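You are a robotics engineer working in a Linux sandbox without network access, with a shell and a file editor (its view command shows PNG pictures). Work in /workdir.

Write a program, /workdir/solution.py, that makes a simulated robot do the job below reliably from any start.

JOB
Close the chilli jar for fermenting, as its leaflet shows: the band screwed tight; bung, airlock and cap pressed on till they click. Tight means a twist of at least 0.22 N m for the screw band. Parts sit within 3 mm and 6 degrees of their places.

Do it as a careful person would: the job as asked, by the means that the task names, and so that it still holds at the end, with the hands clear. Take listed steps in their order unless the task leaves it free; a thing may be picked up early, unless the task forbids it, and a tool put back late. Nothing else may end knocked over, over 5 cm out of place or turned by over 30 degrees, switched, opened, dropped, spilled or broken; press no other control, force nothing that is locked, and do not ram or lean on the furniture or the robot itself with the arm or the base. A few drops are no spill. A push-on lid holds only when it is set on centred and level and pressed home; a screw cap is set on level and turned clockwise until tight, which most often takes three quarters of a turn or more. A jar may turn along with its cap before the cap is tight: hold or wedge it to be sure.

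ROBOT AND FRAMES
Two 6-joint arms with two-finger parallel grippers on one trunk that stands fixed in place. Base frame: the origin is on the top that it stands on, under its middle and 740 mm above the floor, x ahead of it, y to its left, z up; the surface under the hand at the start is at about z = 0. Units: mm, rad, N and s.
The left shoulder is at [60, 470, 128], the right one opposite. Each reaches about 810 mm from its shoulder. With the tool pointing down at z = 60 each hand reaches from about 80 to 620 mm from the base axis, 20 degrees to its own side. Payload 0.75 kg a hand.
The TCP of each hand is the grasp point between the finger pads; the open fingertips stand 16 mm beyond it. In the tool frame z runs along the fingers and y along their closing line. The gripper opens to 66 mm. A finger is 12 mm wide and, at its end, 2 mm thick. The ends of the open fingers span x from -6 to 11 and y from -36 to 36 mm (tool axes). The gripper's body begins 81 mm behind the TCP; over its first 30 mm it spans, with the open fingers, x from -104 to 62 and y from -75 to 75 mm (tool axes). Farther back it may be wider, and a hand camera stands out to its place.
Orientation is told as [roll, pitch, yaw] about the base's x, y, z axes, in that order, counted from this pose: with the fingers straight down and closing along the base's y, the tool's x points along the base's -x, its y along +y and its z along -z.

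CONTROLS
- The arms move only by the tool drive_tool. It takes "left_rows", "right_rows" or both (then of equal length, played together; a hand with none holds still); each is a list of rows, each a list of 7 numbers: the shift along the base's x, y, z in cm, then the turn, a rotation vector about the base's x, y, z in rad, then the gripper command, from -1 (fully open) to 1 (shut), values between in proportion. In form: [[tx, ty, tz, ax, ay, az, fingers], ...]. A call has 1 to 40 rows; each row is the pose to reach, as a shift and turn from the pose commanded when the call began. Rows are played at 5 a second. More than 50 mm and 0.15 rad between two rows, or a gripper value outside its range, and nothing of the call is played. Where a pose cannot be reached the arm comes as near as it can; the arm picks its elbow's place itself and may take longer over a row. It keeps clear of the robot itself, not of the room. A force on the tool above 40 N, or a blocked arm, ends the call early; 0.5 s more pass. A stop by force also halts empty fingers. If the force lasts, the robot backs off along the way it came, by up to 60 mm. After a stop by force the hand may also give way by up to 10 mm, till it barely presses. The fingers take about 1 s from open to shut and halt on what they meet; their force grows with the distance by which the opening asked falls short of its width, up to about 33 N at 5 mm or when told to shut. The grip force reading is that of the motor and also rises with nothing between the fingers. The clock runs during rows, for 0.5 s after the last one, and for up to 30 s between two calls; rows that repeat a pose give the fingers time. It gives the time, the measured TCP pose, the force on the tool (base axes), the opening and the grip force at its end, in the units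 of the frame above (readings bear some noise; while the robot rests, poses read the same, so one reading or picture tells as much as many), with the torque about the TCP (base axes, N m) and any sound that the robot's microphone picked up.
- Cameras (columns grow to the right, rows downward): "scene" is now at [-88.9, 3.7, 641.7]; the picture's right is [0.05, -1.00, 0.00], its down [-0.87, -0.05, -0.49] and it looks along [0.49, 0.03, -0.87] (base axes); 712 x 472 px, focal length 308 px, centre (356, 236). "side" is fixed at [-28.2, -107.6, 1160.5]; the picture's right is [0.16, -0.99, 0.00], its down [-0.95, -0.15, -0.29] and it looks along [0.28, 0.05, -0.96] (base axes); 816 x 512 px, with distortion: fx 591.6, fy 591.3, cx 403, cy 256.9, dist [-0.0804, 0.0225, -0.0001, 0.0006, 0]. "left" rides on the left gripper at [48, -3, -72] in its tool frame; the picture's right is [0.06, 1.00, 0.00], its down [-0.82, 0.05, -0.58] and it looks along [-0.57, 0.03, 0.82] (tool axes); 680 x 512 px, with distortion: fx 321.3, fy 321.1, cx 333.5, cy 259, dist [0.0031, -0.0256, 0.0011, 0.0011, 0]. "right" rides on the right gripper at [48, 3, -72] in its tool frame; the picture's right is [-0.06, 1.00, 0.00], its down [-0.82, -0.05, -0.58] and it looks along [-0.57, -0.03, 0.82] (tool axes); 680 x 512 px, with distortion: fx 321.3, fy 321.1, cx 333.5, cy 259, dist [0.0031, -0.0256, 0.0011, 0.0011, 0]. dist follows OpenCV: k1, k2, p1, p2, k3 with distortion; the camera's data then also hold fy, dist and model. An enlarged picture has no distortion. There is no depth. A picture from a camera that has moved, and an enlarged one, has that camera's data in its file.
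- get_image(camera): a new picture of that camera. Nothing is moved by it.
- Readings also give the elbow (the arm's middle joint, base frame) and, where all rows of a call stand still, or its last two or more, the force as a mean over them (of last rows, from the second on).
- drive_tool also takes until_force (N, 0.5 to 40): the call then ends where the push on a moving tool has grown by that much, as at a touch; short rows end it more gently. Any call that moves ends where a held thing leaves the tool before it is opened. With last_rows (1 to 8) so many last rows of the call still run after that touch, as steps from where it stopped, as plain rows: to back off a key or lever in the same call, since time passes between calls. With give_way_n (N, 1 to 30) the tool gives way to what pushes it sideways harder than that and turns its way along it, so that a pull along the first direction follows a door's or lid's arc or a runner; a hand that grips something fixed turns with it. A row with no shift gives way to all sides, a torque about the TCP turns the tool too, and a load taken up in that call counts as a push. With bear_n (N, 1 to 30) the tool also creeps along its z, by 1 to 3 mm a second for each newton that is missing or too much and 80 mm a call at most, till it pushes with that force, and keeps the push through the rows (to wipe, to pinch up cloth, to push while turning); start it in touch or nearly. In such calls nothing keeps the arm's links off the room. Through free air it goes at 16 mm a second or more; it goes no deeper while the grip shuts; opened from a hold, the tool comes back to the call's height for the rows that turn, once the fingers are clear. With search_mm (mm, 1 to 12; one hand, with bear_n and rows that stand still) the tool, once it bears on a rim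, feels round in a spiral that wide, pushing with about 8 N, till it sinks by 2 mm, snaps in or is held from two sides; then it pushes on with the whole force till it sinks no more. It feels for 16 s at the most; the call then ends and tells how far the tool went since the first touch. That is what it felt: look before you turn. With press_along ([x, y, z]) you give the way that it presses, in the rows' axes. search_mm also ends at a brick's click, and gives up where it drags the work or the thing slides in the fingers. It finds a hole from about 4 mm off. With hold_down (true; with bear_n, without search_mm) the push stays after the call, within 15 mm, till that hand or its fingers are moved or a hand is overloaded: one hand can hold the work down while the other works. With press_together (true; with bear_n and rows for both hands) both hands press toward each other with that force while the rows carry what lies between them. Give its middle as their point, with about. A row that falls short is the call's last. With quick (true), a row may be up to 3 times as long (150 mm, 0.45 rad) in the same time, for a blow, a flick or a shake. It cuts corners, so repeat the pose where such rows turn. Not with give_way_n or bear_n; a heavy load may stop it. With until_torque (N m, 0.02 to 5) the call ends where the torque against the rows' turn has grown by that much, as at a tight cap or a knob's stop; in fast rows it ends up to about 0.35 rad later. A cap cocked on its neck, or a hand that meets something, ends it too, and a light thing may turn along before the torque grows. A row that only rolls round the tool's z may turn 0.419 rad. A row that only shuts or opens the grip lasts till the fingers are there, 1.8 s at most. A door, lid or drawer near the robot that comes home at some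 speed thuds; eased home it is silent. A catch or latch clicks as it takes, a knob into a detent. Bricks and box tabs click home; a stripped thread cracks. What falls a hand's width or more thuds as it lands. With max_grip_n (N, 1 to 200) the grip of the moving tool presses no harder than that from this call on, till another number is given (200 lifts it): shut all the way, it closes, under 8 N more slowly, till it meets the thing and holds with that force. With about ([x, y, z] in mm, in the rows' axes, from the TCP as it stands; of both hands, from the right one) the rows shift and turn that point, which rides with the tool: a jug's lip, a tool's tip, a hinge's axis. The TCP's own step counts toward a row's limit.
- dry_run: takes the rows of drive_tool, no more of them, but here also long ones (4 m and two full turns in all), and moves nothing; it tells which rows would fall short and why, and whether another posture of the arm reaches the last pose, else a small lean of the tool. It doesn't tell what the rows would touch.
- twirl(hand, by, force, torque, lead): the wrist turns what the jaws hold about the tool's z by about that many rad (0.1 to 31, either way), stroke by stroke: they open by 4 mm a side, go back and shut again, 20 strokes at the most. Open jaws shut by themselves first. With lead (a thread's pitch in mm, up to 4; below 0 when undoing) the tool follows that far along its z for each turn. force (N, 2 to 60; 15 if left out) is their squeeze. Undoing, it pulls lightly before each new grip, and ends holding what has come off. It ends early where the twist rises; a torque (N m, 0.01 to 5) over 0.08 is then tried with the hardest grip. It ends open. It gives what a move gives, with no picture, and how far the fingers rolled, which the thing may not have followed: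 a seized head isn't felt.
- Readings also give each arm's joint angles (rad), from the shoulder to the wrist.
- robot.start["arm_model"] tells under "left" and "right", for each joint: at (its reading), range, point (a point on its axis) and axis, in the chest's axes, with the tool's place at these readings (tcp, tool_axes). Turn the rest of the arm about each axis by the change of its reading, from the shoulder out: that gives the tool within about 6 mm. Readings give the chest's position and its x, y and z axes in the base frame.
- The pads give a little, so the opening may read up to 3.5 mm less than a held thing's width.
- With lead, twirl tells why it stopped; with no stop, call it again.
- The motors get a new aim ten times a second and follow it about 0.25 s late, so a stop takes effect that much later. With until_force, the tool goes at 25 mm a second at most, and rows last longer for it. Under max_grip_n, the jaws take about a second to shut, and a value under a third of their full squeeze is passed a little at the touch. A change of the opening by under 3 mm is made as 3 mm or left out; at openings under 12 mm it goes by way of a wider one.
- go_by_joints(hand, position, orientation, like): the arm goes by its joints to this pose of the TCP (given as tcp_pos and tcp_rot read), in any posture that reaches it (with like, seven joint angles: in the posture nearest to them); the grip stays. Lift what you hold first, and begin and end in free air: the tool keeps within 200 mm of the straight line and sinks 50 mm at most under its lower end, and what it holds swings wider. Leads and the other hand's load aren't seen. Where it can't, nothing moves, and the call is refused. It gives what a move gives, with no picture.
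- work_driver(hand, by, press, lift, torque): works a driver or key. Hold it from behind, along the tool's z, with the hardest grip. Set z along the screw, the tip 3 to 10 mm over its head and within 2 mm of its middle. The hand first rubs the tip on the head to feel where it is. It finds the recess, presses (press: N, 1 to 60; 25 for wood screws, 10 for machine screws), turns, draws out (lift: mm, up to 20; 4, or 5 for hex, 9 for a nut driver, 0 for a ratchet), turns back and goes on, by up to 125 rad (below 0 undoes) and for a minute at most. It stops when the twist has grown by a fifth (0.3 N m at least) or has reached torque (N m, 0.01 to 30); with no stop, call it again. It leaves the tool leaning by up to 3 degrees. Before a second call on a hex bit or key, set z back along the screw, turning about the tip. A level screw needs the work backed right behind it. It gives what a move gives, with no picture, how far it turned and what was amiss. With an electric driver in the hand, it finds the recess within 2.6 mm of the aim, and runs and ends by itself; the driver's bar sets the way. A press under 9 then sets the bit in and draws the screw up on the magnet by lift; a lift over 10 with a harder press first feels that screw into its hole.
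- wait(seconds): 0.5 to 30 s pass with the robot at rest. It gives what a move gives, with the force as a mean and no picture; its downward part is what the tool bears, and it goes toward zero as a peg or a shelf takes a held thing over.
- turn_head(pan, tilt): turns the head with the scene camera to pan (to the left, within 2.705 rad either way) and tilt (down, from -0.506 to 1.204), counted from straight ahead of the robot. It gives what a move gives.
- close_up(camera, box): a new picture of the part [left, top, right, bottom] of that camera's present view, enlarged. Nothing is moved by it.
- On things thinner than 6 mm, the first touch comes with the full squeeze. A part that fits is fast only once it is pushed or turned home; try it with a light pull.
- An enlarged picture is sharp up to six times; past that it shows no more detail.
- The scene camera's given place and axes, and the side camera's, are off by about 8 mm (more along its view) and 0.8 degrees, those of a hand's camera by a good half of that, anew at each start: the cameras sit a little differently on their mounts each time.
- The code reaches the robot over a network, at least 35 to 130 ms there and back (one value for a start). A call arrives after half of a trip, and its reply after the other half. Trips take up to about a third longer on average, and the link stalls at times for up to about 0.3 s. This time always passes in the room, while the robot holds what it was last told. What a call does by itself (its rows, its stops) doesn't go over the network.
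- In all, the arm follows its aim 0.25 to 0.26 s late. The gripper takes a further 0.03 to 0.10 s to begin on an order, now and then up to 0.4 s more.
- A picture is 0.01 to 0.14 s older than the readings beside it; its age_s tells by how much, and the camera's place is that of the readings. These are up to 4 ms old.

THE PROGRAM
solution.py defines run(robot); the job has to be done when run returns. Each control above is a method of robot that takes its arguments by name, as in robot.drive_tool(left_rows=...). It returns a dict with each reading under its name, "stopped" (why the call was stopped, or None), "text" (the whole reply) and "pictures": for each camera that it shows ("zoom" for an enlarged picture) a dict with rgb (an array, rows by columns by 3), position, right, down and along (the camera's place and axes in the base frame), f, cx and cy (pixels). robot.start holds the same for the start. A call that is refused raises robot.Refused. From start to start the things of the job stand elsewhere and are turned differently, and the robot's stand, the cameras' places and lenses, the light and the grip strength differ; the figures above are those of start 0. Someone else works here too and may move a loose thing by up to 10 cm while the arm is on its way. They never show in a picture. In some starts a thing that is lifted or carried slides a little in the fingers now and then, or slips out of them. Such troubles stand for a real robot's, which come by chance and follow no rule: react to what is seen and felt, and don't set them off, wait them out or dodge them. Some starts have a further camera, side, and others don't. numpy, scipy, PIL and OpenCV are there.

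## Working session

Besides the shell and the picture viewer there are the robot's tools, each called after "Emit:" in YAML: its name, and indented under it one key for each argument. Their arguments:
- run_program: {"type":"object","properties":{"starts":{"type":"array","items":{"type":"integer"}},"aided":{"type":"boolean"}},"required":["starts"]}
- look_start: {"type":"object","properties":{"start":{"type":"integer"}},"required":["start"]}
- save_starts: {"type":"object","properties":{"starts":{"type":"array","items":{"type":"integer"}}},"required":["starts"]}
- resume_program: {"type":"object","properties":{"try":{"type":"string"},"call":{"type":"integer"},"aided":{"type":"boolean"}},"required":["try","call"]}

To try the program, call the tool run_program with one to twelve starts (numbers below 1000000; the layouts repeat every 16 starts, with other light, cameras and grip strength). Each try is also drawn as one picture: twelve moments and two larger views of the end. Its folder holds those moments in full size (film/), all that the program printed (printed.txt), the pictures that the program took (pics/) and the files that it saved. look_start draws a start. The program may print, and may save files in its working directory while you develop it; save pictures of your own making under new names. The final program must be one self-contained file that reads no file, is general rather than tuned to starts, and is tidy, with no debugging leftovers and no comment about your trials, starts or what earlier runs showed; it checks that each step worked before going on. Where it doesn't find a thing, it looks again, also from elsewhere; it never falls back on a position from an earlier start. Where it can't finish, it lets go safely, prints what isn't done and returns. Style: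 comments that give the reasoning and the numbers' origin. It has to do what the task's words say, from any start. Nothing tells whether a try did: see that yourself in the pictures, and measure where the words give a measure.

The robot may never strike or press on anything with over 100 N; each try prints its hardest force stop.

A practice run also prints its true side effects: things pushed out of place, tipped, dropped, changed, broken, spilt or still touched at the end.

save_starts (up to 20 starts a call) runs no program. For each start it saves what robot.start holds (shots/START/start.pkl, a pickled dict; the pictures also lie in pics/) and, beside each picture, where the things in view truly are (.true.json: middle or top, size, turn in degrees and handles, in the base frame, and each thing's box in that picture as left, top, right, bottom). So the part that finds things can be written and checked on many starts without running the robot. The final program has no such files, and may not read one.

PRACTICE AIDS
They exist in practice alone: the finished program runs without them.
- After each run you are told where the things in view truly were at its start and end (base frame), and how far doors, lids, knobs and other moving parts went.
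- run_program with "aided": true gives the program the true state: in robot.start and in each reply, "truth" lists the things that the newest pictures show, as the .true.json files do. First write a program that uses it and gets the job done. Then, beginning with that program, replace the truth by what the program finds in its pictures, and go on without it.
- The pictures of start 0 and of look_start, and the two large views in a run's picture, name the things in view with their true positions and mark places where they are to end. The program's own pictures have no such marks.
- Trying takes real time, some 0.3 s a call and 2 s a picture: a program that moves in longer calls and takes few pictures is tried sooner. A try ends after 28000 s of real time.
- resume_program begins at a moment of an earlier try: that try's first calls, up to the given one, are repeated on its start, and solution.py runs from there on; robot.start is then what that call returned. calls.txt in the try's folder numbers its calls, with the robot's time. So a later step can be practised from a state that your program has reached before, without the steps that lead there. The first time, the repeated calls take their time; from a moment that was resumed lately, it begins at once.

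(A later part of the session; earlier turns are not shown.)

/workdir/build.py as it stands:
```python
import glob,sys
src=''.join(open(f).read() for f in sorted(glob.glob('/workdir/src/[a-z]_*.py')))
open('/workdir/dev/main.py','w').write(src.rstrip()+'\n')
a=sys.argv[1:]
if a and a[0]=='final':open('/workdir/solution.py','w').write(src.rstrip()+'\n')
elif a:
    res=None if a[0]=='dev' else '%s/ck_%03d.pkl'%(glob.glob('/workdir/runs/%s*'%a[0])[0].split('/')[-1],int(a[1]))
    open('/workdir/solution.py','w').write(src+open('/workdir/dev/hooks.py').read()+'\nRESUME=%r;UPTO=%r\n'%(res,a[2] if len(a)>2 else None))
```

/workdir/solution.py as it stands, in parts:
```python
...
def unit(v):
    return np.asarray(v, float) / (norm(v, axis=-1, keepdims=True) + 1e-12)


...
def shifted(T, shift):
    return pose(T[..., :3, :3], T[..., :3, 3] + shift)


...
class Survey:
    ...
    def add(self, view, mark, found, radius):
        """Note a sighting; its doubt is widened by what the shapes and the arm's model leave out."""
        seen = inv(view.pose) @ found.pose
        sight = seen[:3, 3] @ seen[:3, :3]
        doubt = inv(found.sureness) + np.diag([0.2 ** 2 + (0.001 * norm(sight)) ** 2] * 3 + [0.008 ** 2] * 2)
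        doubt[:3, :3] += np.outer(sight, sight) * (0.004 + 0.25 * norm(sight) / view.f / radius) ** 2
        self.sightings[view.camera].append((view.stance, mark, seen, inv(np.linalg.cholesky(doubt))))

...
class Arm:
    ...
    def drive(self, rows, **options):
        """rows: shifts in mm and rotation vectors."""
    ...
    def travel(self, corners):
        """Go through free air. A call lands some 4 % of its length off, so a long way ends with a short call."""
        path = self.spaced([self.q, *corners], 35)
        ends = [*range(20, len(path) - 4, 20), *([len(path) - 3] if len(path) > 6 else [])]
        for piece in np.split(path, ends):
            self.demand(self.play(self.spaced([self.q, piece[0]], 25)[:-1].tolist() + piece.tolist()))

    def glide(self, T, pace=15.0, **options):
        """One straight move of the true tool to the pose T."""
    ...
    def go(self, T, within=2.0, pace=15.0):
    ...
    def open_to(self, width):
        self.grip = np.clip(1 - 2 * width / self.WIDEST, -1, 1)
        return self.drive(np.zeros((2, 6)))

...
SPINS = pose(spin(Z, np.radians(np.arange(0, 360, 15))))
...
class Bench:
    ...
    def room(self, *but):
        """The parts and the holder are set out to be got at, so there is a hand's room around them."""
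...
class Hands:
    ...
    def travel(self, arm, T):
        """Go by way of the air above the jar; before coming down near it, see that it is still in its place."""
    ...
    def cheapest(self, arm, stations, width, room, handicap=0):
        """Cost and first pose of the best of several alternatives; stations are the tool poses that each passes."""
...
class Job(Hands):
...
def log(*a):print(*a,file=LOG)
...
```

Emit:
resume_program:
  try: "050_start110"
  call: 114

```text
start 110: the program ran to its end; ended at 550 s after 220 calls; force stops 0; side effects: none; picture: runs/051_start110/film.png
truly, at the start (base frame, mm): chilli jar middle [177.0, 111.0, 53.0], turned 52.0 degrees; stoneware weight middle [249.0, 228.0, 11.0], turned 142.0 degrees; rubber seal middle [339.0, 400.0, 18.0], turned 80.0 degrees; lid insert middle [280.0, 62.0, 9.0], turned -156.0 degrees; airlock float middle [122.0, 25.0, 18.0], turned 111.0 degrees; screw band middle [336.0, 212.0, 10.0], turned 120.0 degrees; rubber bung middle [374.0, 241.0, 9.0], turned -87.0 degrees; airlock middle [452.0, 278.0, 16.0], turned 131.0 degrees; airlock cap middle [182.0, -176.0, 7.0], turned -148.0 degrees; seal rest middle [339.0, 400.0, 8.0], turned 80.0 degrees; oak stave middle [377.0, -425.0, 49.0], turned 180.0 degrees; oak stave middle [377.0, -387.0, 49.0], turned 180.0 degrees; oak stave middle [423.0, -425.0, 49.0], turned 180.0 degrees; oak stave middle [377.0, -349.0, 49.0], turned 180.0 degrees; oak stave middle [423.0, -387.0, 49.0], turned 180.0 degrees; top hoop middle [255.0, -470.0, 7.0], turned 90.0 degrees
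truly, at the end (base frame, mm): chilli jar middle [174.0, 111.0, 53.0], turned 33.0 degrees; stoneware weight middle [175.0, 111.0, 91.0], turned 78.0 degrees; rubber seal middle [174.0, 110.0, 106.0], turned -168.0 degrees; lid insert middle [174.0, 110.0, 112.0], turned -175.0 degrees; airlock float middle [122.0, 25.0, 18.0], turned 111.0 degrees; screw band middle [174.0, 111.0, 105.0], turned -20.0 degrees; rubber bung middle [374.0, 241.0, 9.0], turned -88.0 degrees; airlock middle [452.0, 278.0, 16.0], turned 131.0 degrees; airlock cap middle [182.0, -176.0, 7.0], turned -148.0 degrees; oak stave middle [377.0, -425.0, 49.0], turned 180.0 degrees; oak stave middle [377.0, -387.0, 49.0], turned 180.0 degrees; oak stave middle [423.0, -425.0, 49.0], turned 180.0 degrees; oak stave middle [377.0, -349.0, 49.0], turned 180.0 degrees; oak stave middle [423.0, -387.0, 49.0], turned 180.0 degrees; top hoop middle [255.0, -470.0, 7.0], turned 90.0 degrees; seal rest middle [338.0, 401.0, 8.0], turned 81.0 degrees
{'the band is not where it was': 1}
```

```bash
cd /workdir; cat > dev/xd.py <<'EOF'

# experiment: each part is let fall once at an edge
DROPPED=set();_so=Job.set_on
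def set_on(job,arm,tool):
    t=arm.held;B=job.bench
    if t.name not in DROPPED and t.name in DROPS:
        DROPPED.add(t.name);tgt,out=DROPS[t.name]
        if tgt=='holder':
            P=np.array([p for p in B.aids if p[3]==26]);c=np.r_[P[:,:2].mean(0),0];along=unit(np.r_[P[-1,:2]-P[0,:2],0]);d=np.cross(Z,along);d*=-np.sign(d[0]);spot=c+d*(25+out)+Z*26
        else:
            o=B.things[tgt];d=unit((B.jar.middle-o.middle)*[1,1,0]);spot=o.middle*[1,1,0]+d*(o.shape.radius+out)+Z*o.top
        goals=shifted(SPINS,spot+Z*12)@inv(arm.hold);cost,T=job.cheapest(arm,[goals],40,B.room(t))
        if cost<np.inf:
            job.travel(arm,T);arm.go(T,1.5);log('DROP',t.name,spot.round())
            arm.open_to(66);arm.glide(shifted(arm.tool,Z*60));arm.grip=1;arm.drive(np.zeros((4,6)))
        else:log('NODROP',t.name)
    return _so(job,arm,tool)
Job.set_on=set_on
EOF
python3 build.py 050_start110 52; cat dev/xd.py >> solution.py; echo "DROPS={'weight':('insert',-2),'seal':('holder',8),'insert':('holder',6),'band':('holder',8),'cap':('holder',4),'airlock':('holder',2)}" >> solution.py
```

```text
(no output)
```

Emit:
resume_program:
  try: "050_start110"
  call: 52

```text
start 110: the program ran to its end; ended at 773 s after 277 calls; force stops 0; side effects: none; picture: runs/052_start110/film.png
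truly, at the start (base frame, mm): chilli jar middle [177.0, 111.0, 53.0], turned 52.0 degrees; stoneware weight middle [249.0, 228.0, 11.0], turned 142.0 degrees; rubber seal middle [339.0, 400.0, 18.0], turned 80.0 degrees; lid insert middle [280.0, 62.0, 9.0], turned -156.0 degrees; airlock float middle [122.0, 25.0, 18.0], turned 111.0 degrees; screw band middle [336.0, 212.0, 10.0], turned 120.0 degrees; rubber bung middle [374.0, 241.0, 9.0], turned -87.0 degrees; airlock middle [452.0, 278.0, 16.0], turned 131.0 degrees; airlock cap middle [182.0, -176.0, 7.0], turned -148.0 degrees; seal rest middle [339.0, 400.0, 8.0], turned 80.0 degrees; oak stave middle [377.0, -425.0, 49.0], turned 180.0 degrees; oak stave middle [377.0, -387.0, 49.0], turned 180.0 degrees; oak stave middle [423.0, -425.0, 49.0], turned 180.0 degrees; oak stave middle [377.0, -349.0, 49.0], turned 180.0 degrees; oak stave middle [423.0, -387.0, 49.0], turned 180.0 degrees; top hoop middle [255.0, -470.0, 7.0], turned 90.0 degrees
truly, at the end (base frame, mm): chilli jar middle [177.0, 111.0, 53.0], turned 52.0 degrees; stoneware weight middle [254.0, 78.0, 18.0], turned 105.0 degrees; rubber seal middle [339.0, 400.0, 18.0], turned 80.0 degrees; lid insert middle [281.0, 62.0, 9.0], turned -156.0 degrees; airlock float middle [122.0, 25.0, 18.0], turned 111.0 degrees; screw band middle [336.0, 212.0, 10.0], turned 120.0 degrees; rubber bung middle [374.0, 241.0, 9.0], turned -87.0 degrees; airlock middle [452.0, 278.0, 16.0], turned 131.0 degrees; airlock cap middle [182.0, -176.0, 7.0], turned -148.0 degrees; oak stave middle [377.0, -425.0, 49.0], turned 180.0 degrees; oak stave middle [377.0, -387.0, 49.0], turned 180.0 degrees; oak stave middle [423.0, -425.0, 49.0], turned 180.0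 degrees; oak stave middle [377.0, -349.0, 49.0], turned 180.0 degrees; top hoop middle [255.0, -470.0, 7.0], turned 90.0 degrees; oak stave middle [423.0, -387.0, 49.0], turned 180.0 degrees; seal rest middle [339.0, 400.0, 8.0], turned 80.0 degrees
not done weight neither hand can bring the weight nearer to its seat
{'the weight has left the fingers': 1, 'neither hand can bring the weight nearer to its seat': 11}
```

```bash
cd /workdir && ls && wc -l src/*.py && cat build.py && ls runs | tail -20
```

```text
build.py
dev
ed.py
mont.py
old
pics
runs
shots
solution.py
src
start0
tmp
   134 src/a_geom.py
   159 src/b_shapes.py
   294 src/c_vision.py
   124 src/d_survey.py
   203 src/e_arm.py
    80 src/f_room.py
   345 src/g_bench.py
   311 src/h_hands.py
   317 src/i_job.py
  1967 total
import glob,sys
src=''.join(open(f).read() for f in sorted(glob.glob('/workdir/src/[a-z]_*.py')))
open('/workdir/dev/main.py','w').write(src.rstrip()+'\n')
a=sys.argv[1:]
if a and a[0]=='final':open('/workdir/solution.py','w').write(src.rstrip()+'\n')
elif a:
    res=None if a[0]=='dev' else '%s/ck_%03d.pkl'%(glob.glob('/workdir/runs/%s*'%a[0])[0].split('/')[-1],int(a[1]))
    open('/workdir/solution.py','w').write(src+open('/workdir/dev/hooks.py').read()+'\nRESUME=%r;UPTO=%r\n'%(res,a[2] if len(a)>2 else None))
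047_start96
047_start97
047_start98
047_start99
048_start100
049_start80
050_start100
050_start105
050_start106
050_start107
050_start108
050_start109
050_start110
050_start111
050_start112
050_start113
050_start114
050_start115
051_start110
052_start110
```

```bash
cd /workdir && cat src/i_job.py
```

```text
# ---------------------------------------------------------------- the job

class Job(Hands):
    PITCH = 4 / (2 * np.pi)  # the band sinks by 4 mm a turn

    def __init__(self, robot):
        super().__init__(robot)
        self.twists = []  # what the wrist has read at each step of tightening the band
        self.tilt = np.zeros(3)  # the lean that sets both fingertips on the band

    def look_round(self):
        self.bench.take_stock(self.head_views(TILES))
        for arm in self.arms:
            self.persist(self.calibrate, arm)
        for thing in self.bench.things.values():
            try:
                if thing.pose is None or not self.inspect(thing):
                    self.find(thing)
            except Trouble:
                self.recover()  # it is sought again when its turn comes

    # ---- planning

    def seating(self, thing, grasp):
        """Cost and tool pose for seating the part, held so."""
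        part, bench = thing.part, self.bench
        if angle(grasp.hold[:3, 2], -Z) > np.radians(part.lean + 12) or grasp.width != part.width or bench.jar.pose is None:
            return np.inf, None
        if grasp.hold[0, 2] < -0.45:  # the hand's camera would hang underneath, and not see the jar
            return np.inf, None
        goals = shifted(SPINS, bench.jar.pose[:3, 3] + Z * part.seat)
        return self.placing(grasp, goals, part.rim - part.seat + 45, bench.room(thing, bench.jar, *bench.fitted()))

    def direct(self, thing, grasps):
        """Cost and grasp of the best way straight to the seat; (inf, None) if there is none."""
        options = [(grasp.cost + self.seating(thing, grasp)[0], grasp) for grasp in grasps]
        return min([(np.inf, None), *options], key=lambda option: option[0])

    def staging(self, thing, grasps):
        """Grasp, tool pose and resting pose for setting the part down where it can be taken better.

        That hands it over to the other arm, or turns it: by a quarter each time, as the tool
        leans one way to pick it up and the other way to set it down.
        """
        room, options = self.bench.room(thing), []
        for spot, gap in self.bench.free_spots(thing):
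            ways = []
            for axis in directions([slope for slope in thing.slopes if slope < 2], 8):
                rest = thing.shape.resting(axis, spot)
                for grasp in grasps:
                    if abs(angle(grasp.hold[:3, 2], -Z) - angle(axis, Z)) < 1:
                        cost, tool = self.placing(grasp, rest @ (SPINS if axis[2] > 0.9 else SPINS[::12]), 35, room)
                        ways.append((grasp.cost + cost + 4 * angle(axis, Z) + 30 / gap, grasp, tool, rest))
            # For each way of resting only the best grasp counts, and only the three best ways are followed up.
            ways = {id(way[3]): way for way in sorted(ways, key=lambda way: -way[0]) if way[0] < np.inf}
            for cost, *way in sorted(ways.values(), key=lambda way: way[0])[:3]:
                # Where the next grasp cannot reach the seat yet, a spot near the jar is the best way on.
                onward = self.direct(thing, self.grasps(thing, way[2]))[0]
                options.append((cost + min(onward, 50 + norm(spot - self.bench.jar.former) / 30), *way))
        if not options:
            if not any(arm.held for arm in self.arms):
                self.bench.doubt(thing)
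            raise Trouble('neither hand can bring the %s nearer to its seat' % thing.name)
        return min(options, key=lambda option: option[0])[1:]

    def sweep(self, arm, tool, pivot):
        """The tool pose from which the wrist has its longest clear turn clockwise, and that turn."""
        rolls = np.arange(2.9, -2.95, -0.1)
        tools = turned(tool, np.outer(rolls - self.survey.joints(arm.side, tool)[5], Z), pivot)
        room = self.bench.room(self.bench.jar, *self.bench.fitted())
        clear = room.clearance(arm, self.survey.joints(arm.side, tools), Arm.WIDEST) > 8
        lengths = [np.argmin([*clear[k:], False]) for k in range(len(clear))]
        if max(lengths) < 6:
            raise Trouble('there is no room to turn the band')
        return tools[np.argmax(lengths)], 0.1 * (max(lengths) - 1)

    def tips_on(self, thing):
        """The arm and the tool pose that set both fingertips on the top of a part on the jar."""
        top = thing.pose[:3, 3] + Z * thing.shape.height
        room, options = self.bench.room(self.bench.jar, *self.bench.fitted()), []
        for arm, lean in itertools.product(self.arms, (0,) if thing.name == 'band' else (0, -0.25, 0.25, -0.5, 0.5)):
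            R = rot(Y * lean) @ DOWNWARD
            # A leaning fingertip touches with its lower corner; on the band the tool turns about its own axis.
            touch = TIP * Z if thing.name == 'band' else TIP - X * 5.2 * np.sign(lean)
            tools = shifted(SPINS, top) @ pose(R, -R @ touch)
            cost, tool = self.cheapest(arm, [tools, shifted(tools, Z * 35)], Arm.WIDEST, room)
            options.append((cost + 4 * abs(lean) + norm((arm.tool - tool)[:3, 3]) / 200, arm, tool))
        cost, arm, tool = min(options, key=lambda option: option[0])
        if cost == np.inf:
            raise Trouble('neither hand reaches the top of the jar')
        return arm, tool

    # ---- setting a part on

    def aim(self, arm, rim):
        """Measure the held part and the jar in one picture; return the middle of the rim that it goes onto."""
        thing, jar = arm.held, self.bench.jar
        view = arm.look(np.vstack([thing.corners(arm.tool @ arm.hold, 4), jar.corners()[8:]]))
        if not self.see_hold(arm, view):
            raise Trouble('the %s is not seen in the fingers' % thing.name)
        if in_view(view, jar.shape, jar.pose) < 0.27:  # the part hides it; the last measure stands
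            return rim
        return apply(self.measure(view, jar), Z[None] * thing.part.rim)[0]

    def set_on(self, arm, tool):
        """Carry the part over its seat, centre it by eye, and lower it till it rests there."""
        thing, part = arm.held, arm.held.part
        if thing.name == 'band':
            tool, stroke = self.sweep(arm, tool, self.bench.jar.pose[:3, 3])
        # The first look is from a little aside, or the part would hide the rim.
        aside = -unit(tool[:3, 0] * [1, 1, 0]) * 18
        self.travel(arm, self.aligned(arm, tool, self.bench.jar.pose[:3, 3] + Z * (part.rim + 45) + aside))
        rim = self.bench.jar.pose[:3, 3] + Z * part.rim
        for height in (18, 7):
            rim = self.aim(arm, rim)
            arm.go(self.aligned(arm, tool, rim + Z * height), height / 9)
        rim = rim + thing.bias
        arm.go(self.aligned(arm, tool, rim + Z * 3), 0.8)
        goal = self.aligned(arm, tool, rim - Z * (part.rim - part.seat))
        if thing.name == 'float':
            # The fingers do not fit into the airlock: they stop at its rim, and the float slides in.
            goal = shifted(goal, Z * (rim[2] + 1 - apply(goal, finger_section(arm.width, 0))[:, 2].min()))
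        left = arm.lower(goal)
        # The arm is true to about 1 mm, the fits are closer. The soft seal may hang on the lip without being felt.
        for radius in (1.5, 2.5):
            if left > part.loose + 2 or (thing.name, radius) == ('seal', 1.5):
                arm.nestle(goal, radius)
                left = arm.lower(goal)
        if left > part.loose + 5:
            if thing.name == 'band':
                # The side that hangs on the seal tips the hand by some 0.3 N m; the next aim is 1 mm that way.
                thing.bias += 4 * np.cross(Z, arm.torque)
            raise Trouble('the %s has met the rim' % thing.name)
        if thing.name == 'band':
            # The first stroke is made in the grip, which keeps the band level while its thread takes.
            for turn in np.linspace(0, stroke, 6)[1:]:
                arm.demand(arm.bear(turned(goal, -Z * turn, rim), 6, self.PITCH * stroke / 5))
            left = arm.tool[2, 3] - goal[2, 3]
        self.bench.seat(thing, max(left, 0) if part.tips else 0)
        self.let_go(arm)

    def centre(self, thing):
        """The weight lies off the middle under the jar's neck: fingers that close about the jar's axis push it there."""
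        jar = self.bench.jar
        aside = unit((thing.pose - jar.pose)[:3, 3] * [1, 1, 0])
        knob = jar.pose[:3, 3] + Z * (thing.top - 5)
        tools = shifted(SPINS[np.abs(SPINS[:, :3, 1] @ aside) > 0.9], knob) @ pose(DOWNWARD, -DOWNWARD @ TIP)
        cost, tool, arm = min(((*self.cheapest(arm, [tools, shifted(tools, Z * 35)], 26, self.bench.room(jar, thing)), arm)
                               for arm in self.arms), key=lambda each: each[0])
        if cost == np.inf:
            raise Trouble('neither hand reaches into the jar')
        self.use(arm)
        self.travel(arm, shifted(tool, Z * 35))
        there = apply(self.measure(arm.look(jar.corners()[8:]), jar), Z[None] * knob[2])[0]
        tool = shifted(tool, (there - knob) * [1, 1, 0])
        arm.open_to(26)  # the fingers then clear the neck by 2 mm
        arm.go(shifted(tool, Z * 14), 0.8)
        arm.lower(tool)
        arm.squeeze(5)
        arm.span = thing.part.width
        self.bench.seat(thing, 0)
        self.let_go(arm)

    # ---- making it fast

    def check_seat(self, thing, arm, tool):
        """Look at the part from over the jar; return the tool pose moved to where its top truly is."""
        bench, top = self.bench, thing.pose[:3, 3] + Z * thing.shape.height
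        self.use(arm)
        self.travel(arm, shifted(tool, Z * 35))
        arm.open_to(Arm.WIDEST)
        view = arm.look(np.vstack([thing.corners(margin=10), bench.jar.corners()[8:]]))
        jar = self.measure(view, bench.jar)
        clicked = thing.name in PUSH_FITS and self.is_fast(thing)  # that tells more surely than a picture
        if not clicked and not bench.on_jar(view, thing, jar, 0.2):
            thing.former = bench.jar.former
            bench.forget(thing)
        if thing.proud is None:
            raise Trouble('the %s is not in its seat' % thing.name)
        return shifted(tool, (apply(jar, Z[None] * top[2])[0] - top) * [1, 1, 0])

    def is_fast(self, thing):
        """Whether the band is tight, or as many push fits hold as there are on the jar."""
        if thing.name == 'band':
            return self.twist(2) > 0.22
        due = sum(other.name in PUSH_FITS for other in self.bench.fitted())
        return thing.name not in PUSH_FITS or sum(arm.clicks for arm in self.arms) >= due

    def press(self, thing, arm):
        """Press ever harder till it clicks, and no harder: the fits below could be prised loose.

        The robot stops itself at 40 N, and its friction reads as some 5 N.
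        """
        tool = arm.tool
        for force in range(6, 35, 2):
            if not self.is_fast(thing) and arm.force[2] < 35:
                arm.demand(arm.bear(tool, force))
                log('press', force, arm.tool[2, 3] - tool[2, 3])

    def tighten(self, thing, arm, tool, stroke):
        """One stroke on the band's top face, under a push that also keeps the jar from turning along.

        The jar's foot holds some 0.014 N m for each newton, so 28 to 33 N, short of the robot's own stop
        at 40 N, are good for well over the 0.22 N m asked; beyond that the jar slips, which spares
        the thread.
        """
        top, turn, push = apply(tool, TIP[None] * Z)[0], 0, 28
        arm.bear(turned(tool, self.tilt, top), 15)
        # A jar that slips also wanders off under the hand; then the hand is centred anew.
        while turn < stroke - 0.25 and arm.miss(tool)[0] < 3.5 and not self.is_fast(thing):
            if self.twist(1) < 0.1:
                # One fingertip alone would push the jar aside, so the hand gives way to the moment that rocks it.
                self.tilt = np.clip(self.tilt + 0.008 * arm.tool[:3, 0] * (arm.torque @ arm.tool[:3, 0]), -0.04, 0.04)
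                turn += 0.25
            else:
                turn, push = turn + 0.12, min(push + 2, 33)
            push -= max(arm.force[2] - 35, 0)
            arm.demand(arm.bear(turned(turned(tool, -Z * turn, top), self.tilt, top), push))
            self.twists.append(arm.torque[2])
            log('twist', round(turn, 2), arm.torque[2], round(arm.tool[2, 3] - tool[2, 3] + thing.proud, 1), round(arm.miss(tool)[0], 1), arm.force[2], round(push, 1), round(arm.torque @ arm.tool[:3, 0], 2), (self.tilt * 1000).round())

    def twist(self, count):
        """The mean of the highest readings, less that of the freely turning band, which takes in the wrist's friction."""
        return np.mean(sorted(self.twists)[-count:]) - min(np.median(self.twists), 0.2) if self.twists else 0

    def finish(self, thing):
        """See that the part is in its seat, and make it fast there if it is not yet."""
        arm, tool = self.tips_on(thing)
        if self.is_fast(thing):
            self.check_seat(thing, arm, tool)
            thing.home = True
            return
        if thing.name == 'band':
            tool, stroke = self.sweep(arm, tool, tool[:3, 3])
        tool = self.check_seat(thing, arm, tool)
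        arm.open_to(thing.part.tips)
        arm.go(shifted(tool, Z * 12), 2)
        arm.go(shifted(tool, Z * 6), 0.8)
        arm.lower(shifted(tool, -Z * (thing.proud + 1)), 2)
        if thing.name == 'band':
            self.tighten(thing, arm, tool, stroke)
        else:
            self.press(thing, arm)
        left = arm.tool[2, 3] - tool[2, 3] + thing.proud
        log('LEFT', left)
        arm.relax()
        arm.go(shifted(arm.tool, Z * 35), 5)
        self.bench.seat(thing, 0 if self.is_fast(thing) and left < 2 else max(left, 0))
        if thing.name in PUSH_FITS and not self.is_fast(thing):
            raise Trouble('the %s has not clicked, or a fit below it has come loose' % thing.name)
        if thing.name == 'band' and self.is_fast(thing) and left > 3.5:  # the arm reads heights to about 2 mm
            self.twists.clear()
            raise Trouble('the band has jammed above its seat')

    # ---- the order of things

    def next_step(self, thing):
        """Take the part one step on from wherever it is; return whether it is home."""
        if thing.pose is None:
            self.find(thing)
        arm = next((arm for arm in self.arms if arm.held), None)
        if arm:
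            cost, tool = self.seating(thing, arm.grasp)
            if cost < np.inf and arm.fumbles < 3:
                self.set_on(arm, tool)
            else:
                self.lay_down(arm)
        elif thing.proud is not None:
            self.finish(thing)
        elif thing.aloft and thing.top < self.bench.jar.shape.height:
            self.centre(thing)
        else:
            grasps = list(self.grasps(thing, thing.pose))
            self.pick(thing, self.direct(thing, grasps)[1] or self.staging(thing, grasps)[0])
        return thing.home

    def lay_down(self, arm):
        self.put_down(arm, *self.staging(arm.held, [arm.grasp])[1:])

    def persist(self, step, subject):
        """Repeat a step till it says that it is done. A part takes five to twenty; the rest are for mishaps."""
        troubles = []
        for _ in range(50):
            try:
                if self.bench.jar.pose is None:
                    self.find(self.bench.jar)
                if step(subject):
                    return
            except Trouble as trouble:
                troubles.append(trouble)
                self.recover()
                if len(troubles) == 12:
                    raise
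        raise Trouble('fifty steps did not bring it home')

    def withdraw(self, arm):
        """Lay down what is still held, and take the hand away."""
        for _ in range(4):
            try:
                if arm.held:
                    self.lay_down(arm)
                return self.park(arm)
            except Trouble:
                self.recover()


def run(robot):
    job = Job(robot)
    parts = [job.bench.things[name] for name in PARTS]
    try:
        job.look_round()
        for thing in parts:
            job.persist(job.next_step, thing)
    except Trouble as trouble:
        print('Not done: %s (%s).' % (', '.join(thing.name for thing in parts if not thing.home), trouble))
    for arm in job.arms:
        job.withdraw(arm)
```

```bash
cd /workdir && cat src/g_bench.py
```

```text
# ---------------------------------------------------------------- what stands where

# In the leaflet's order. The numbers follow from the sections above.
#   seat, rim:     the height of its place above the jar's foot, and the height that it has to clear on the way in
#   loose:         how far above that place it comes to rest before it is pressed or screwed home
#   slack:         how far off the jar's axis it may sit: the task's 3 mm, less a margin where nothing centres it;
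#                  the float is kept within 3 mm by the airlock's wall
#   width, grip:   what the fingers span, and the height on the part that their tips reach down to
#   squeeze, lean: the grip's force, and how far in degrees the tool may lean to the part's axis at the jar
#   waist:         height and diameter at which it is taken when it lies on its side or upside down
#   tips:          the opening that sets both fingertips on its top face, if it has to be pressed or tightened;
#                  the cap is pressed at its middle, as the tall airlock would lever the bung out under a push aside
# The rubber parts squash: the bung is held lightly, and the seal by its wall, so that both stay round.
Part = namedtuple('Part', 'seat rim loose slack width grip squeeze lean waist tips')
PARTS = {
    'weight': Part(80, 106.5, 0, 2.2, 14, 14.5, 20, 0, (5, 37), None),
    'seal': Part(104, 106.5, 0, 2.5, 3.4, 1.5, 10, 0, None, None),
    'insert': Part(104, 108, 0, 3, 26, 10, 20, 20, (6.5, 52), None),
    'band': Part(95, 112, 5, 3, 60, 6, 33, 0, (10, 60), 50),
    'bung': Part(113, 121, 2.5, 3, 23, 10.5, 3, 50, (13, 23), 15),
    'airlock': Part(115, 131, 2, 3, 32, 42, 33, 90, (42, 32), 27),
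    'float': Part(138, 181, 0, 6, 20, 30, 12, 50, (22, 20), None),
    'cap': Part(172.5, 181, 2.5, 3, 39, 3.5, 20, 50, (6.5, 39), 4),
}
PUSH_FITS = ('bung', 'airlock', 'cap')
RAILS = 16  # the height of the rails on which the seal is laid out
LEANING = 0.4  # the slope of a part with one side on another part or on the jar's rim
SPINS = pose(spin(Z, np.radians(np.arange(0, 360, 15))))


class Thing:
    def __init__(self, name):
        self.name, self.shape, self.part = name, SHAPES[name], PARTS.get(name)
        self.pose, self.mark, self.sure = None, None, False
        self.level = 0.0  # the height of what it rests on, if that is known
        self.perched = False  # it lies askew or on something unknown, so its pose is only as it was seen
        self.proud = None  # once it is in its seat: how much higher than home
        self.carried = False
        self.bias = np.zeros(3)  # how far beside the jar's axis, as it is seen, the part has been felt to belong
        self.home = False  # it is fast, and has been seen in its seat since
        self.former, self.mistaken = None, []  # its last known spot; spots where it turned out not to be
        # Slopes of its axis at rest, the usual one first. The airlock cannot stand on its stem, nor the weight on its knob.
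        self.slopes = {'jar': [0], 'seal': [0], 'airlock': [np.pi / 2, np.pi], 'insert': [0, np.pi],
                       'weight': [0, 2.3]}.get(name, [0, np.pi, np.pi / 2])

    @property
    def aloft(self):
        """Whether it lies on the jar, but not in its seat."""
        return self.perched and self.middle[2] > 60

    @property
    def astray(self):
        return self.aloft or self.pose is None and self.carried

    @property
    def middle(self):
        return apply(self.pose, self.shape.middle[None])[0]

    @property
    def top(self):
        return self.pose[2, 3] + self.shape.depth(angle(self.pose[:3, 2], -Z))

    def corners(self, T=None, margin=0.0):
        ring = (self.shape.radius + margin) * SPINS[::3, :3, 0]
        return apply(self.pose if T is None else T, np.vstack([ring - Z * margin, ring + Z * (self.shape.height + margin)]))

    def posts(self):
        if self.name == 'jar':
            return [(*self.pose[:2, 3], 38, 86), (*self.pose[:2, 3], 28, 107)]
        shape = self.shape
        if abs(self.pose[2, 2]) > 0.9:
            return [(*self.middle[:2], shape.radius, self.top)]
        n = int(shape.height / shape.radius) + 1
        spots = apply(self.pose, np.outer((np.arange(n) + 0.5) / n * shape.height, Z))
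        return [(x, y, np.hypot(shape.radius, shape.height / n / 2), self.top) for x, y, _ in spots]

    def at_rest(self, axis):
        """The direction nearest to this one that its axis can have at rest."""
        slope = min(self.slopes, key=lambda slope: abs(slope - angle(axis, Z)))
        return unit(axis * [1, 1, 0]) * np.sin(slope) + Z * np.cos(slope)


class Bench:
    """What stands where on the table, as far as the pictures have shown."""

    def __init__(self, survey, arms):
        self.survey, self.arms = survey, arms
        self.things = {name: Thing(name) for name in SHAPES}
        self.jar = self.things['jar']
        self.restack()
        self.aids = []  # posts for the wooden holder and the seal's rest
        self.bare = None  # on the grid: how much like the empty mat it looks
        self.spots = []  # where things have surely stood
        self.open = norm(GRID, axis=-1) > 60  # all but the feet of the mast and the arms
        for arm in arms:
            self.open &= norm(GRID[..., :2] - arm.chain.shoulder[:2], axis=-1) > 110

    def standing(self, *but):
        held = [arm.held for arm in self.arms]
        return [thing for thing in self.things.values() if thing.pose is not None and thing not in (*held, *but)]

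    def fitted(self):
        return [thing for thing in self.things.values() if thing.proud is not None]

    def room(self, *but):
        """The parts and the holder are set out to be got at, so there is a hand's room around them."""
        # The seal's rest is lower than its rails, so that fingers can get at the seal.
        posts = [(x, y, radius, top - 4 * (top == RAILS)) for x, y, radius, top in self.aids]
        posts += [post for thing in self.standing(*but) for post in thing.posts()]
        (_, right), (far, left) = self.extent()
        # A part that is lost or askew may be standing on the jar.
        tops = [thing.part.rim + thing.shape.height for thing in self.things.values() if thing.astray]
        return Room(posts, far + 40, (right - 100, left + 250), max([self.jar.shape.top, *tops]) + 20)

    def extent(self):
        """The corners of the box in which the job's things have been seen; at first, all of the grid."""
        spots = self.spots if len(self.spots) > 4 else GRID[[0, -1], [0, -1], :2]
        return np.min(spots, 0), np.max(spots, 0)

    def free_spots(self, thing):
        """The roomiest spot of bare mat for the part in each patch between the arms, and in one before each arm."""
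        reach = thing.shape.span / 2
        # Beside the jar there has to be room for the hand's body, too.
        gap = np.min([norm(GRID - [x, y, 0], axis=-1) - radius - 20 * (top > 80) for x, y, radius, top in self.room(thing).posts], 0)
        gap = np.minimum(gap - reach, 40) - 100 * (1 - cv2.blur(self.bare, (int(2 * reach / CELL) + 10,) * 2))
        for near in [*itertools.product((110, 180, 250, 320), (-70, 0, 70)), (240, 200), (240, -200)]:
            off = np.abs(GRID[..., :2] - near).max(-1)
            best = np.unravel_index(np.where(off < 35, gap - off / 5, -np.inf).argmax(), gap.shape)
            if gap[best] > 8:
                yield GRID[best], gap[best]

    def find_holder(self, views):
        """A wooden holder, 120 x 50 x 26 mm, stands between the arms, in the way of low fingers."""
        def seen(colour, height):
            return np.max([from_above(view, view.tint(colour), height) for view in views], 0)

        self.bare, wood, best = seen('mat', 0), seen('wood', 18), (0.25, None, None)
        around = np.moveaxis(np.mgrid[-45:46, -45:46], 0, -1) * CELL
        for R in SPINS[:12, :2, :2]:
            beyond = (np.abs(around @ R) - [60, 27]).max(-1)
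            inside, hem = beyond < 0, (beyond > 6) & (beyond < 24)
            score = cv2.filter2D(wood, -1, inside / inside.sum() - 1.5 * hem / hem.sum(), borderType=cv2.BORDER_REPLICATE)
            index = np.unravel_index((score * self.open * (np.abs(GRID[..., 1]) < 270)).argmax(), score.shape)
            if score[index] > best[0]:
                best = (score[index], GRID[index][:2], R[:, 0])
        _, middle, along = best
        self.aids = [post for post in self.aids if post[3] == RAILS]
        for thing in self.standing():
            self.bare[norm((GRID - thing.middle)[..., :2], axis=-1) < thing.shape.span / 2 + 10] = 1  # once it is gone
            if thing.level == RAILS and thing.name == 'seal':
                self.aids = [(*thing.middle[:2], 46, RAILS)]
        if middle is not None:
            self.aids += [(*(middle + step * along), 31, 26) for step in (-44, -15, 15, 44)]
            self.spots += [middle + [85, 0], middle - [0, 100]]

    # ---- keeping the record

    def set_down(self, thing, T, level, doubt=300):
        """Note a thing's new place; one that stands upright on a known level serves as a landmark."""
        thing.pose, thing.level, thing.mark, thing.former = T, level, None, T[:3, 3] * [1, 1, 0]
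        thing.perched, thing.proud = level is None, None
        if T[2, 2] > 0.99 and not thing.perched:
            thing.mark = self.survey.new_mark(thing.former + Z * level, doubt)
        self.restack()

    def seat(self, thing, proud):
        """Note a part in its seat. The jar slides easily, so after each touch it counts as a new landmark."""
        thing.proud, thing.perched = proud, False
        self.set_down(self.jar, self.jar.pose, 0, doubt=2)

    def forget(self, thing):
        thing.pose, thing.mark, thing.proud, thing.perched = None, None, None, False
        self.restack()

    def doubt(self, thing):
        thing.mistaken.append(thing.middle)
        self.forget(thing)

    def restack(self):
        self.jar.shape = Stack([(thing.shape, thing.part.seat + thing.proud) for thing in self.fitted()])
        for thing in self.fitted():
            thing.pose = None if self.jar.pose is None else shifted(self.jar.pose, Z * (thing.part.seat + thing.proud))

    def adjust(self, view):
        self.survey.adjust()
        for thing in self.things.values():
            if thing.mark is not None:
                thing.pose = pose(origin=self.survey.marks[thing.mark])
        self.restack()
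        self.furnish(view)

    def furnish(self, view):
        view.pose = self.survey.camera(view.camera, view.stance)
        view.solids = [(thing.shape, thing.pose) for thing in self.standing()]
        view.solids += [(arm.held.shape, arm.tool @ arm.hold) for arm in self.arms if arm.held]
        if self.jar.pose is not None:
            view.solids.append((FILLING, self.jar.pose))
        return view

    # ---- measuring what is known

    def track(self, view, thing, slack=3.0):
        """Measure a thing near the place where it is expected."""
        scatter = self.survey.scatter(view, thing.middle, thing.mark)
        T = slide(view, thing.shape, thing.pose, min(3 * scatter + slack, 45))[1]
        found = fit(view, thing.shape, T, [scatter + 3] * 3 + [0.05 if abs(T[2, 2]) > 0.9 else 0.1] * 2)
        # The clear airlock has faint edges on the mat, but their directions still tell.
        if found.share > 0.2 and (found.support > 0.25 or likeness(view, thing.shape, found.pose) > 0.2):
            return found

    def sight(self, view):
        """Measure every landmark in the view, the largest first, as each narrows the search for the next."""
        self.furnish(view)
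        seen = {}
        marks = [thing for thing in self.standing() if thing.mark is not None
                 and view.shows(thing.corners(), thing.shape).mean() > 0.5]
        for thing in sorted(marks, key=lambda thing: -thing.shape.span * view.scale(thing.middle)):
            found = thing.shape.span * view.scale(thing.middle) > 25 and self.track(view, thing)
            if found:
                seen[thing] = inv(view.pose) @ found.pose, found
                self.survey.add(view, thing.mark, found, thing.shape.radius)
                self.adjust(view)
        return {thing: found._replace(pose=view.pose @ local) for thing, (local, found) in seen.items()}

    def settled(self, thing, found):
        """A fitted pose, drawn toward the known level and slope of the thing at rest."""
        T = found.pose
        if thing.perched:
            return T
        axis = T[:3, 2]
        want = thing.at_rest(axis)
        height = thing.level + thing.shape.depth(angle(want, Z))
        rows, pulls = [np.r_[T[2, :3], 0, 0] / 0.6], [(height - T[2, 3]) / 0.6]
        for about in (X, Y) if abs(want[2]) > 0.9 else [unit(np.cross(Z, axis))]:
            rows.append(np.r_[0, 0, 0, about @ T[:3, :2]] / 0.006)
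            pulls.append(about @ swing(axis, want) / 0.006)
        rows = np.array(rows)
        step = np.linalg.solve(found.sureness + rows.T @ rows, rows.T @ pulls)
        return T @ pose(rot(np.r_[step[3:], 0]), step[:3])

    def turned_over(self, view, thing, T):
        """Note the thing end for end, if that explains more of the picture's edges than T does."""
        other = T @ pose(DOWNWARD, Z * thing.shape.height)
        if not thing.perched and np.allclose(thing.at_rest(other[:3, 2]), other[:3, 2], atol=0.2):
            found = fit(view, thing.shape, slide(view, thing.shape, other, 8)[1], [3] * 3 + [0.05] * 2)
            # An edge in the right place agrees by 0.7 or so, one in the wrong place by 0.
            if found.share and np.subtract(*[(agreement(view, thing.shape, P)[1] - 0.25).sum() for P in (found.pose, T)]) > 10:
                self.set_down(thing, self.settled(thing, found), thing.level, doubt=3)
                return True
        return False

    # ---- finding what is not

    def grounded(self, view, thing, T):
        """Slide a fitted pose along the line of sight till something bears it; return that pose and level.

        A thing that leans has no level, nor has one that a hand sees well above all that is known to be there.
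        """
        shape, middle = thing.shape, apply(T, thing.shape.middle[None])[0]
        leans = angle(T[:3, 2], thing.at_rest(T[:3, 2])) > 0.2
        axis = T[:3, 2] if leans else thing.at_rest(T[:3, 2])
        lift = shape.depth(angle(axis, Z)) + axis[2] * shape.height / 2
        doubt = 6 + view.f / view.scale(middle) ** 2 / shape.radius  # a pixel of its radius is so much in depth
        posts = np.array([(0, 0, 9999, 0), *((x, y, radius - 9, top) for x, y, radius, top in self.aids),
                          *(post for other in self.standing(thing) if other.level == 0 for post in other.posts())])
        for level in sorted(set(posts[posts[:, 3] < 50, 3]), key=lambda level: abs(level + lift - middle[2])):
            spot = view.on_level(view.project(middle), level + lift) - Z * lift
            under = norm(posts[:, :2] - spot[:2], axis=1) < posts[:, 2] + 0.3 * shape.radius
            if posts[under, 3].max() == level:
                if view.camera != 'scene' and (leans or doubt < middle[2] - lift - level < 50):
                    return T, None
                return shape.resting(axis, spot), None if leans else level
        return None, None

    def take_stock(self, views):
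        """See which landmarks are still in their places, and look for everything else."""
        seen = [thing for view in views for thing in self.sight(view)]
        for thing in self.standing(*seen):
            if thing.mark is not None:
                self.forget(thing)
        self.find_holder(views)
        # The large things first, as small ones may lie on them; of the white ones, which look alike, the plain finds.
        for wary in (True, False):
            for thing in sorted(self.things.values(), key=lambda thing: -thing.shape.radius):
                white = thing.shape.colour == 'white'
                if thing.pose is None and (wary or white):
                    self.recognise(views, thing, plainly=wary and white)

    def on_jar(self, view, thing, jar, least):
        """Note a part that shows on the jar with this likeness at least, in its seat or perched askew.

        One that was set there is sought in its seat, one that was lost in any pose.
        """
        part, shape, foot = thing.part, thing.shape, jar[:3, 3]
        guesses = [(pose(origin=foot + Z * (part.seat + (thing.proud or 0))), 6)]
        if thing.pose is None:
            guesses += [(shape.resting(axis, foot + Z * part.rim), 30) for axis in directions([LEANING, *thing.slopes], 8)]
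        for T, reach in guesses:
            found = fit(view, shape, slide(view, shape, T, reach)[1], [3, 3, 4, 0.1, 0.1])
            # Over the red filling a colour may not stand out; the jar's own edges give a support of 0.4 at most.
            if found.share and (likeness(view, shape, found.pose) > least or found.support > 0.5):
                off = apply(inv(jar) @ found.pose, shape.middle[None])[0] - shape.middle - Z * part.seat
                log('CHECK', thing.name, off, np.degrees(angle(found.pose[:3, 2], Z)), thing.proud, likeness(view, shape, found.pose))
                # What has yet to be pressed or screwed home stands up to 8 mm proud.
                if norm(off[:2]) > part.slack or angle(found.pose[:3, 2], Z) > 0.12 or off[2] > 5 + 7 * bool(part.tips):
                    self.set_down(thing, found.pose, None)
                elif thing.proud is None:
                    self.seat(thing, max(off[2], 0) * bool(part.tips))
                return True
        return False

    def recognise(self, views, thing, reach=np.inf, least=-np.inf, plainly=False):
        """Look for the thing within this reach of its last known spot, and note the best find if it ranks above least."""
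        area = self.open if thing.former is None else self.open & (norm(GRID - thing.former, axis=-1) < reach)
        alike = [other for other in self.standing(*self.fitted()) if other.shape.colour == thing.shape.colour]
        finds = []
        # True finds have a likeness of 0.4 (the glass jar) to 0.9. What is unusual ranks lower: an odd way of
        # lying (one that fell may also lean), lying on another thing, far out from the others, or where it was not.
        for slopes, handicap in [(thing.slopes[:1], 0), (thing.slopes[1:] + [LEANING] * thing.carried, 0.12)][:2 - plainly]:
            for view in views if slopes and not any(find[0] > 0.5 for find in finds) else []:
                for score, found in search(self.furnish(view), thing.shape, area, slopes):
                    T, level = self.grounded(view, thing, found.pose)
                    if T is None or score < (0.55 if plainly else 0.33):
                        continue
                    middle = apply(T, thing.shape.middle[None])[0]
                    score -= handicap + 0.2 * (level != 0) + norm(middle[:2] - np.clip(middle[:2], *self.extent())) / 500
                    if score > 0.15 and all(norm((middle - other.middle)[:2]) > other.shape.radius + 5 for other in alike):
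                        mistakes = sum(norm((middle - spot)[:2]) < 35 for spot in thing.mistaken)
                        finds.append((score - 0.3 * mistakes, view, found, T, level))
        if not any(find[0] > least for find in finds):
            return False
        score, view, found, T, level = max(finds, key=lambda find: find[0])
        if thing.name == 'seal' and not (level or thing.carried) and view.tint_at('wood', thing.corners(T, -10)).mean() > 0.3:
            self.aids.append((*view.on_level(view.project(T[:3, 3]), RAILS)[:2], 46, RAILS))
            T, level = self.grounded(view, thing, found.pose)
        self.set_down(thing, T, level)
        thing.sure = score > 0.7 or thing is self.jar or view.camera != 'scene'
        if thing.sure:
            self.spots.append(thing.middle[:2])
        if thing.mark is not None:
            self.survey.add(view, thing.mark, found, thing.shape.radius)
            self.adjust(view)
        return True
```

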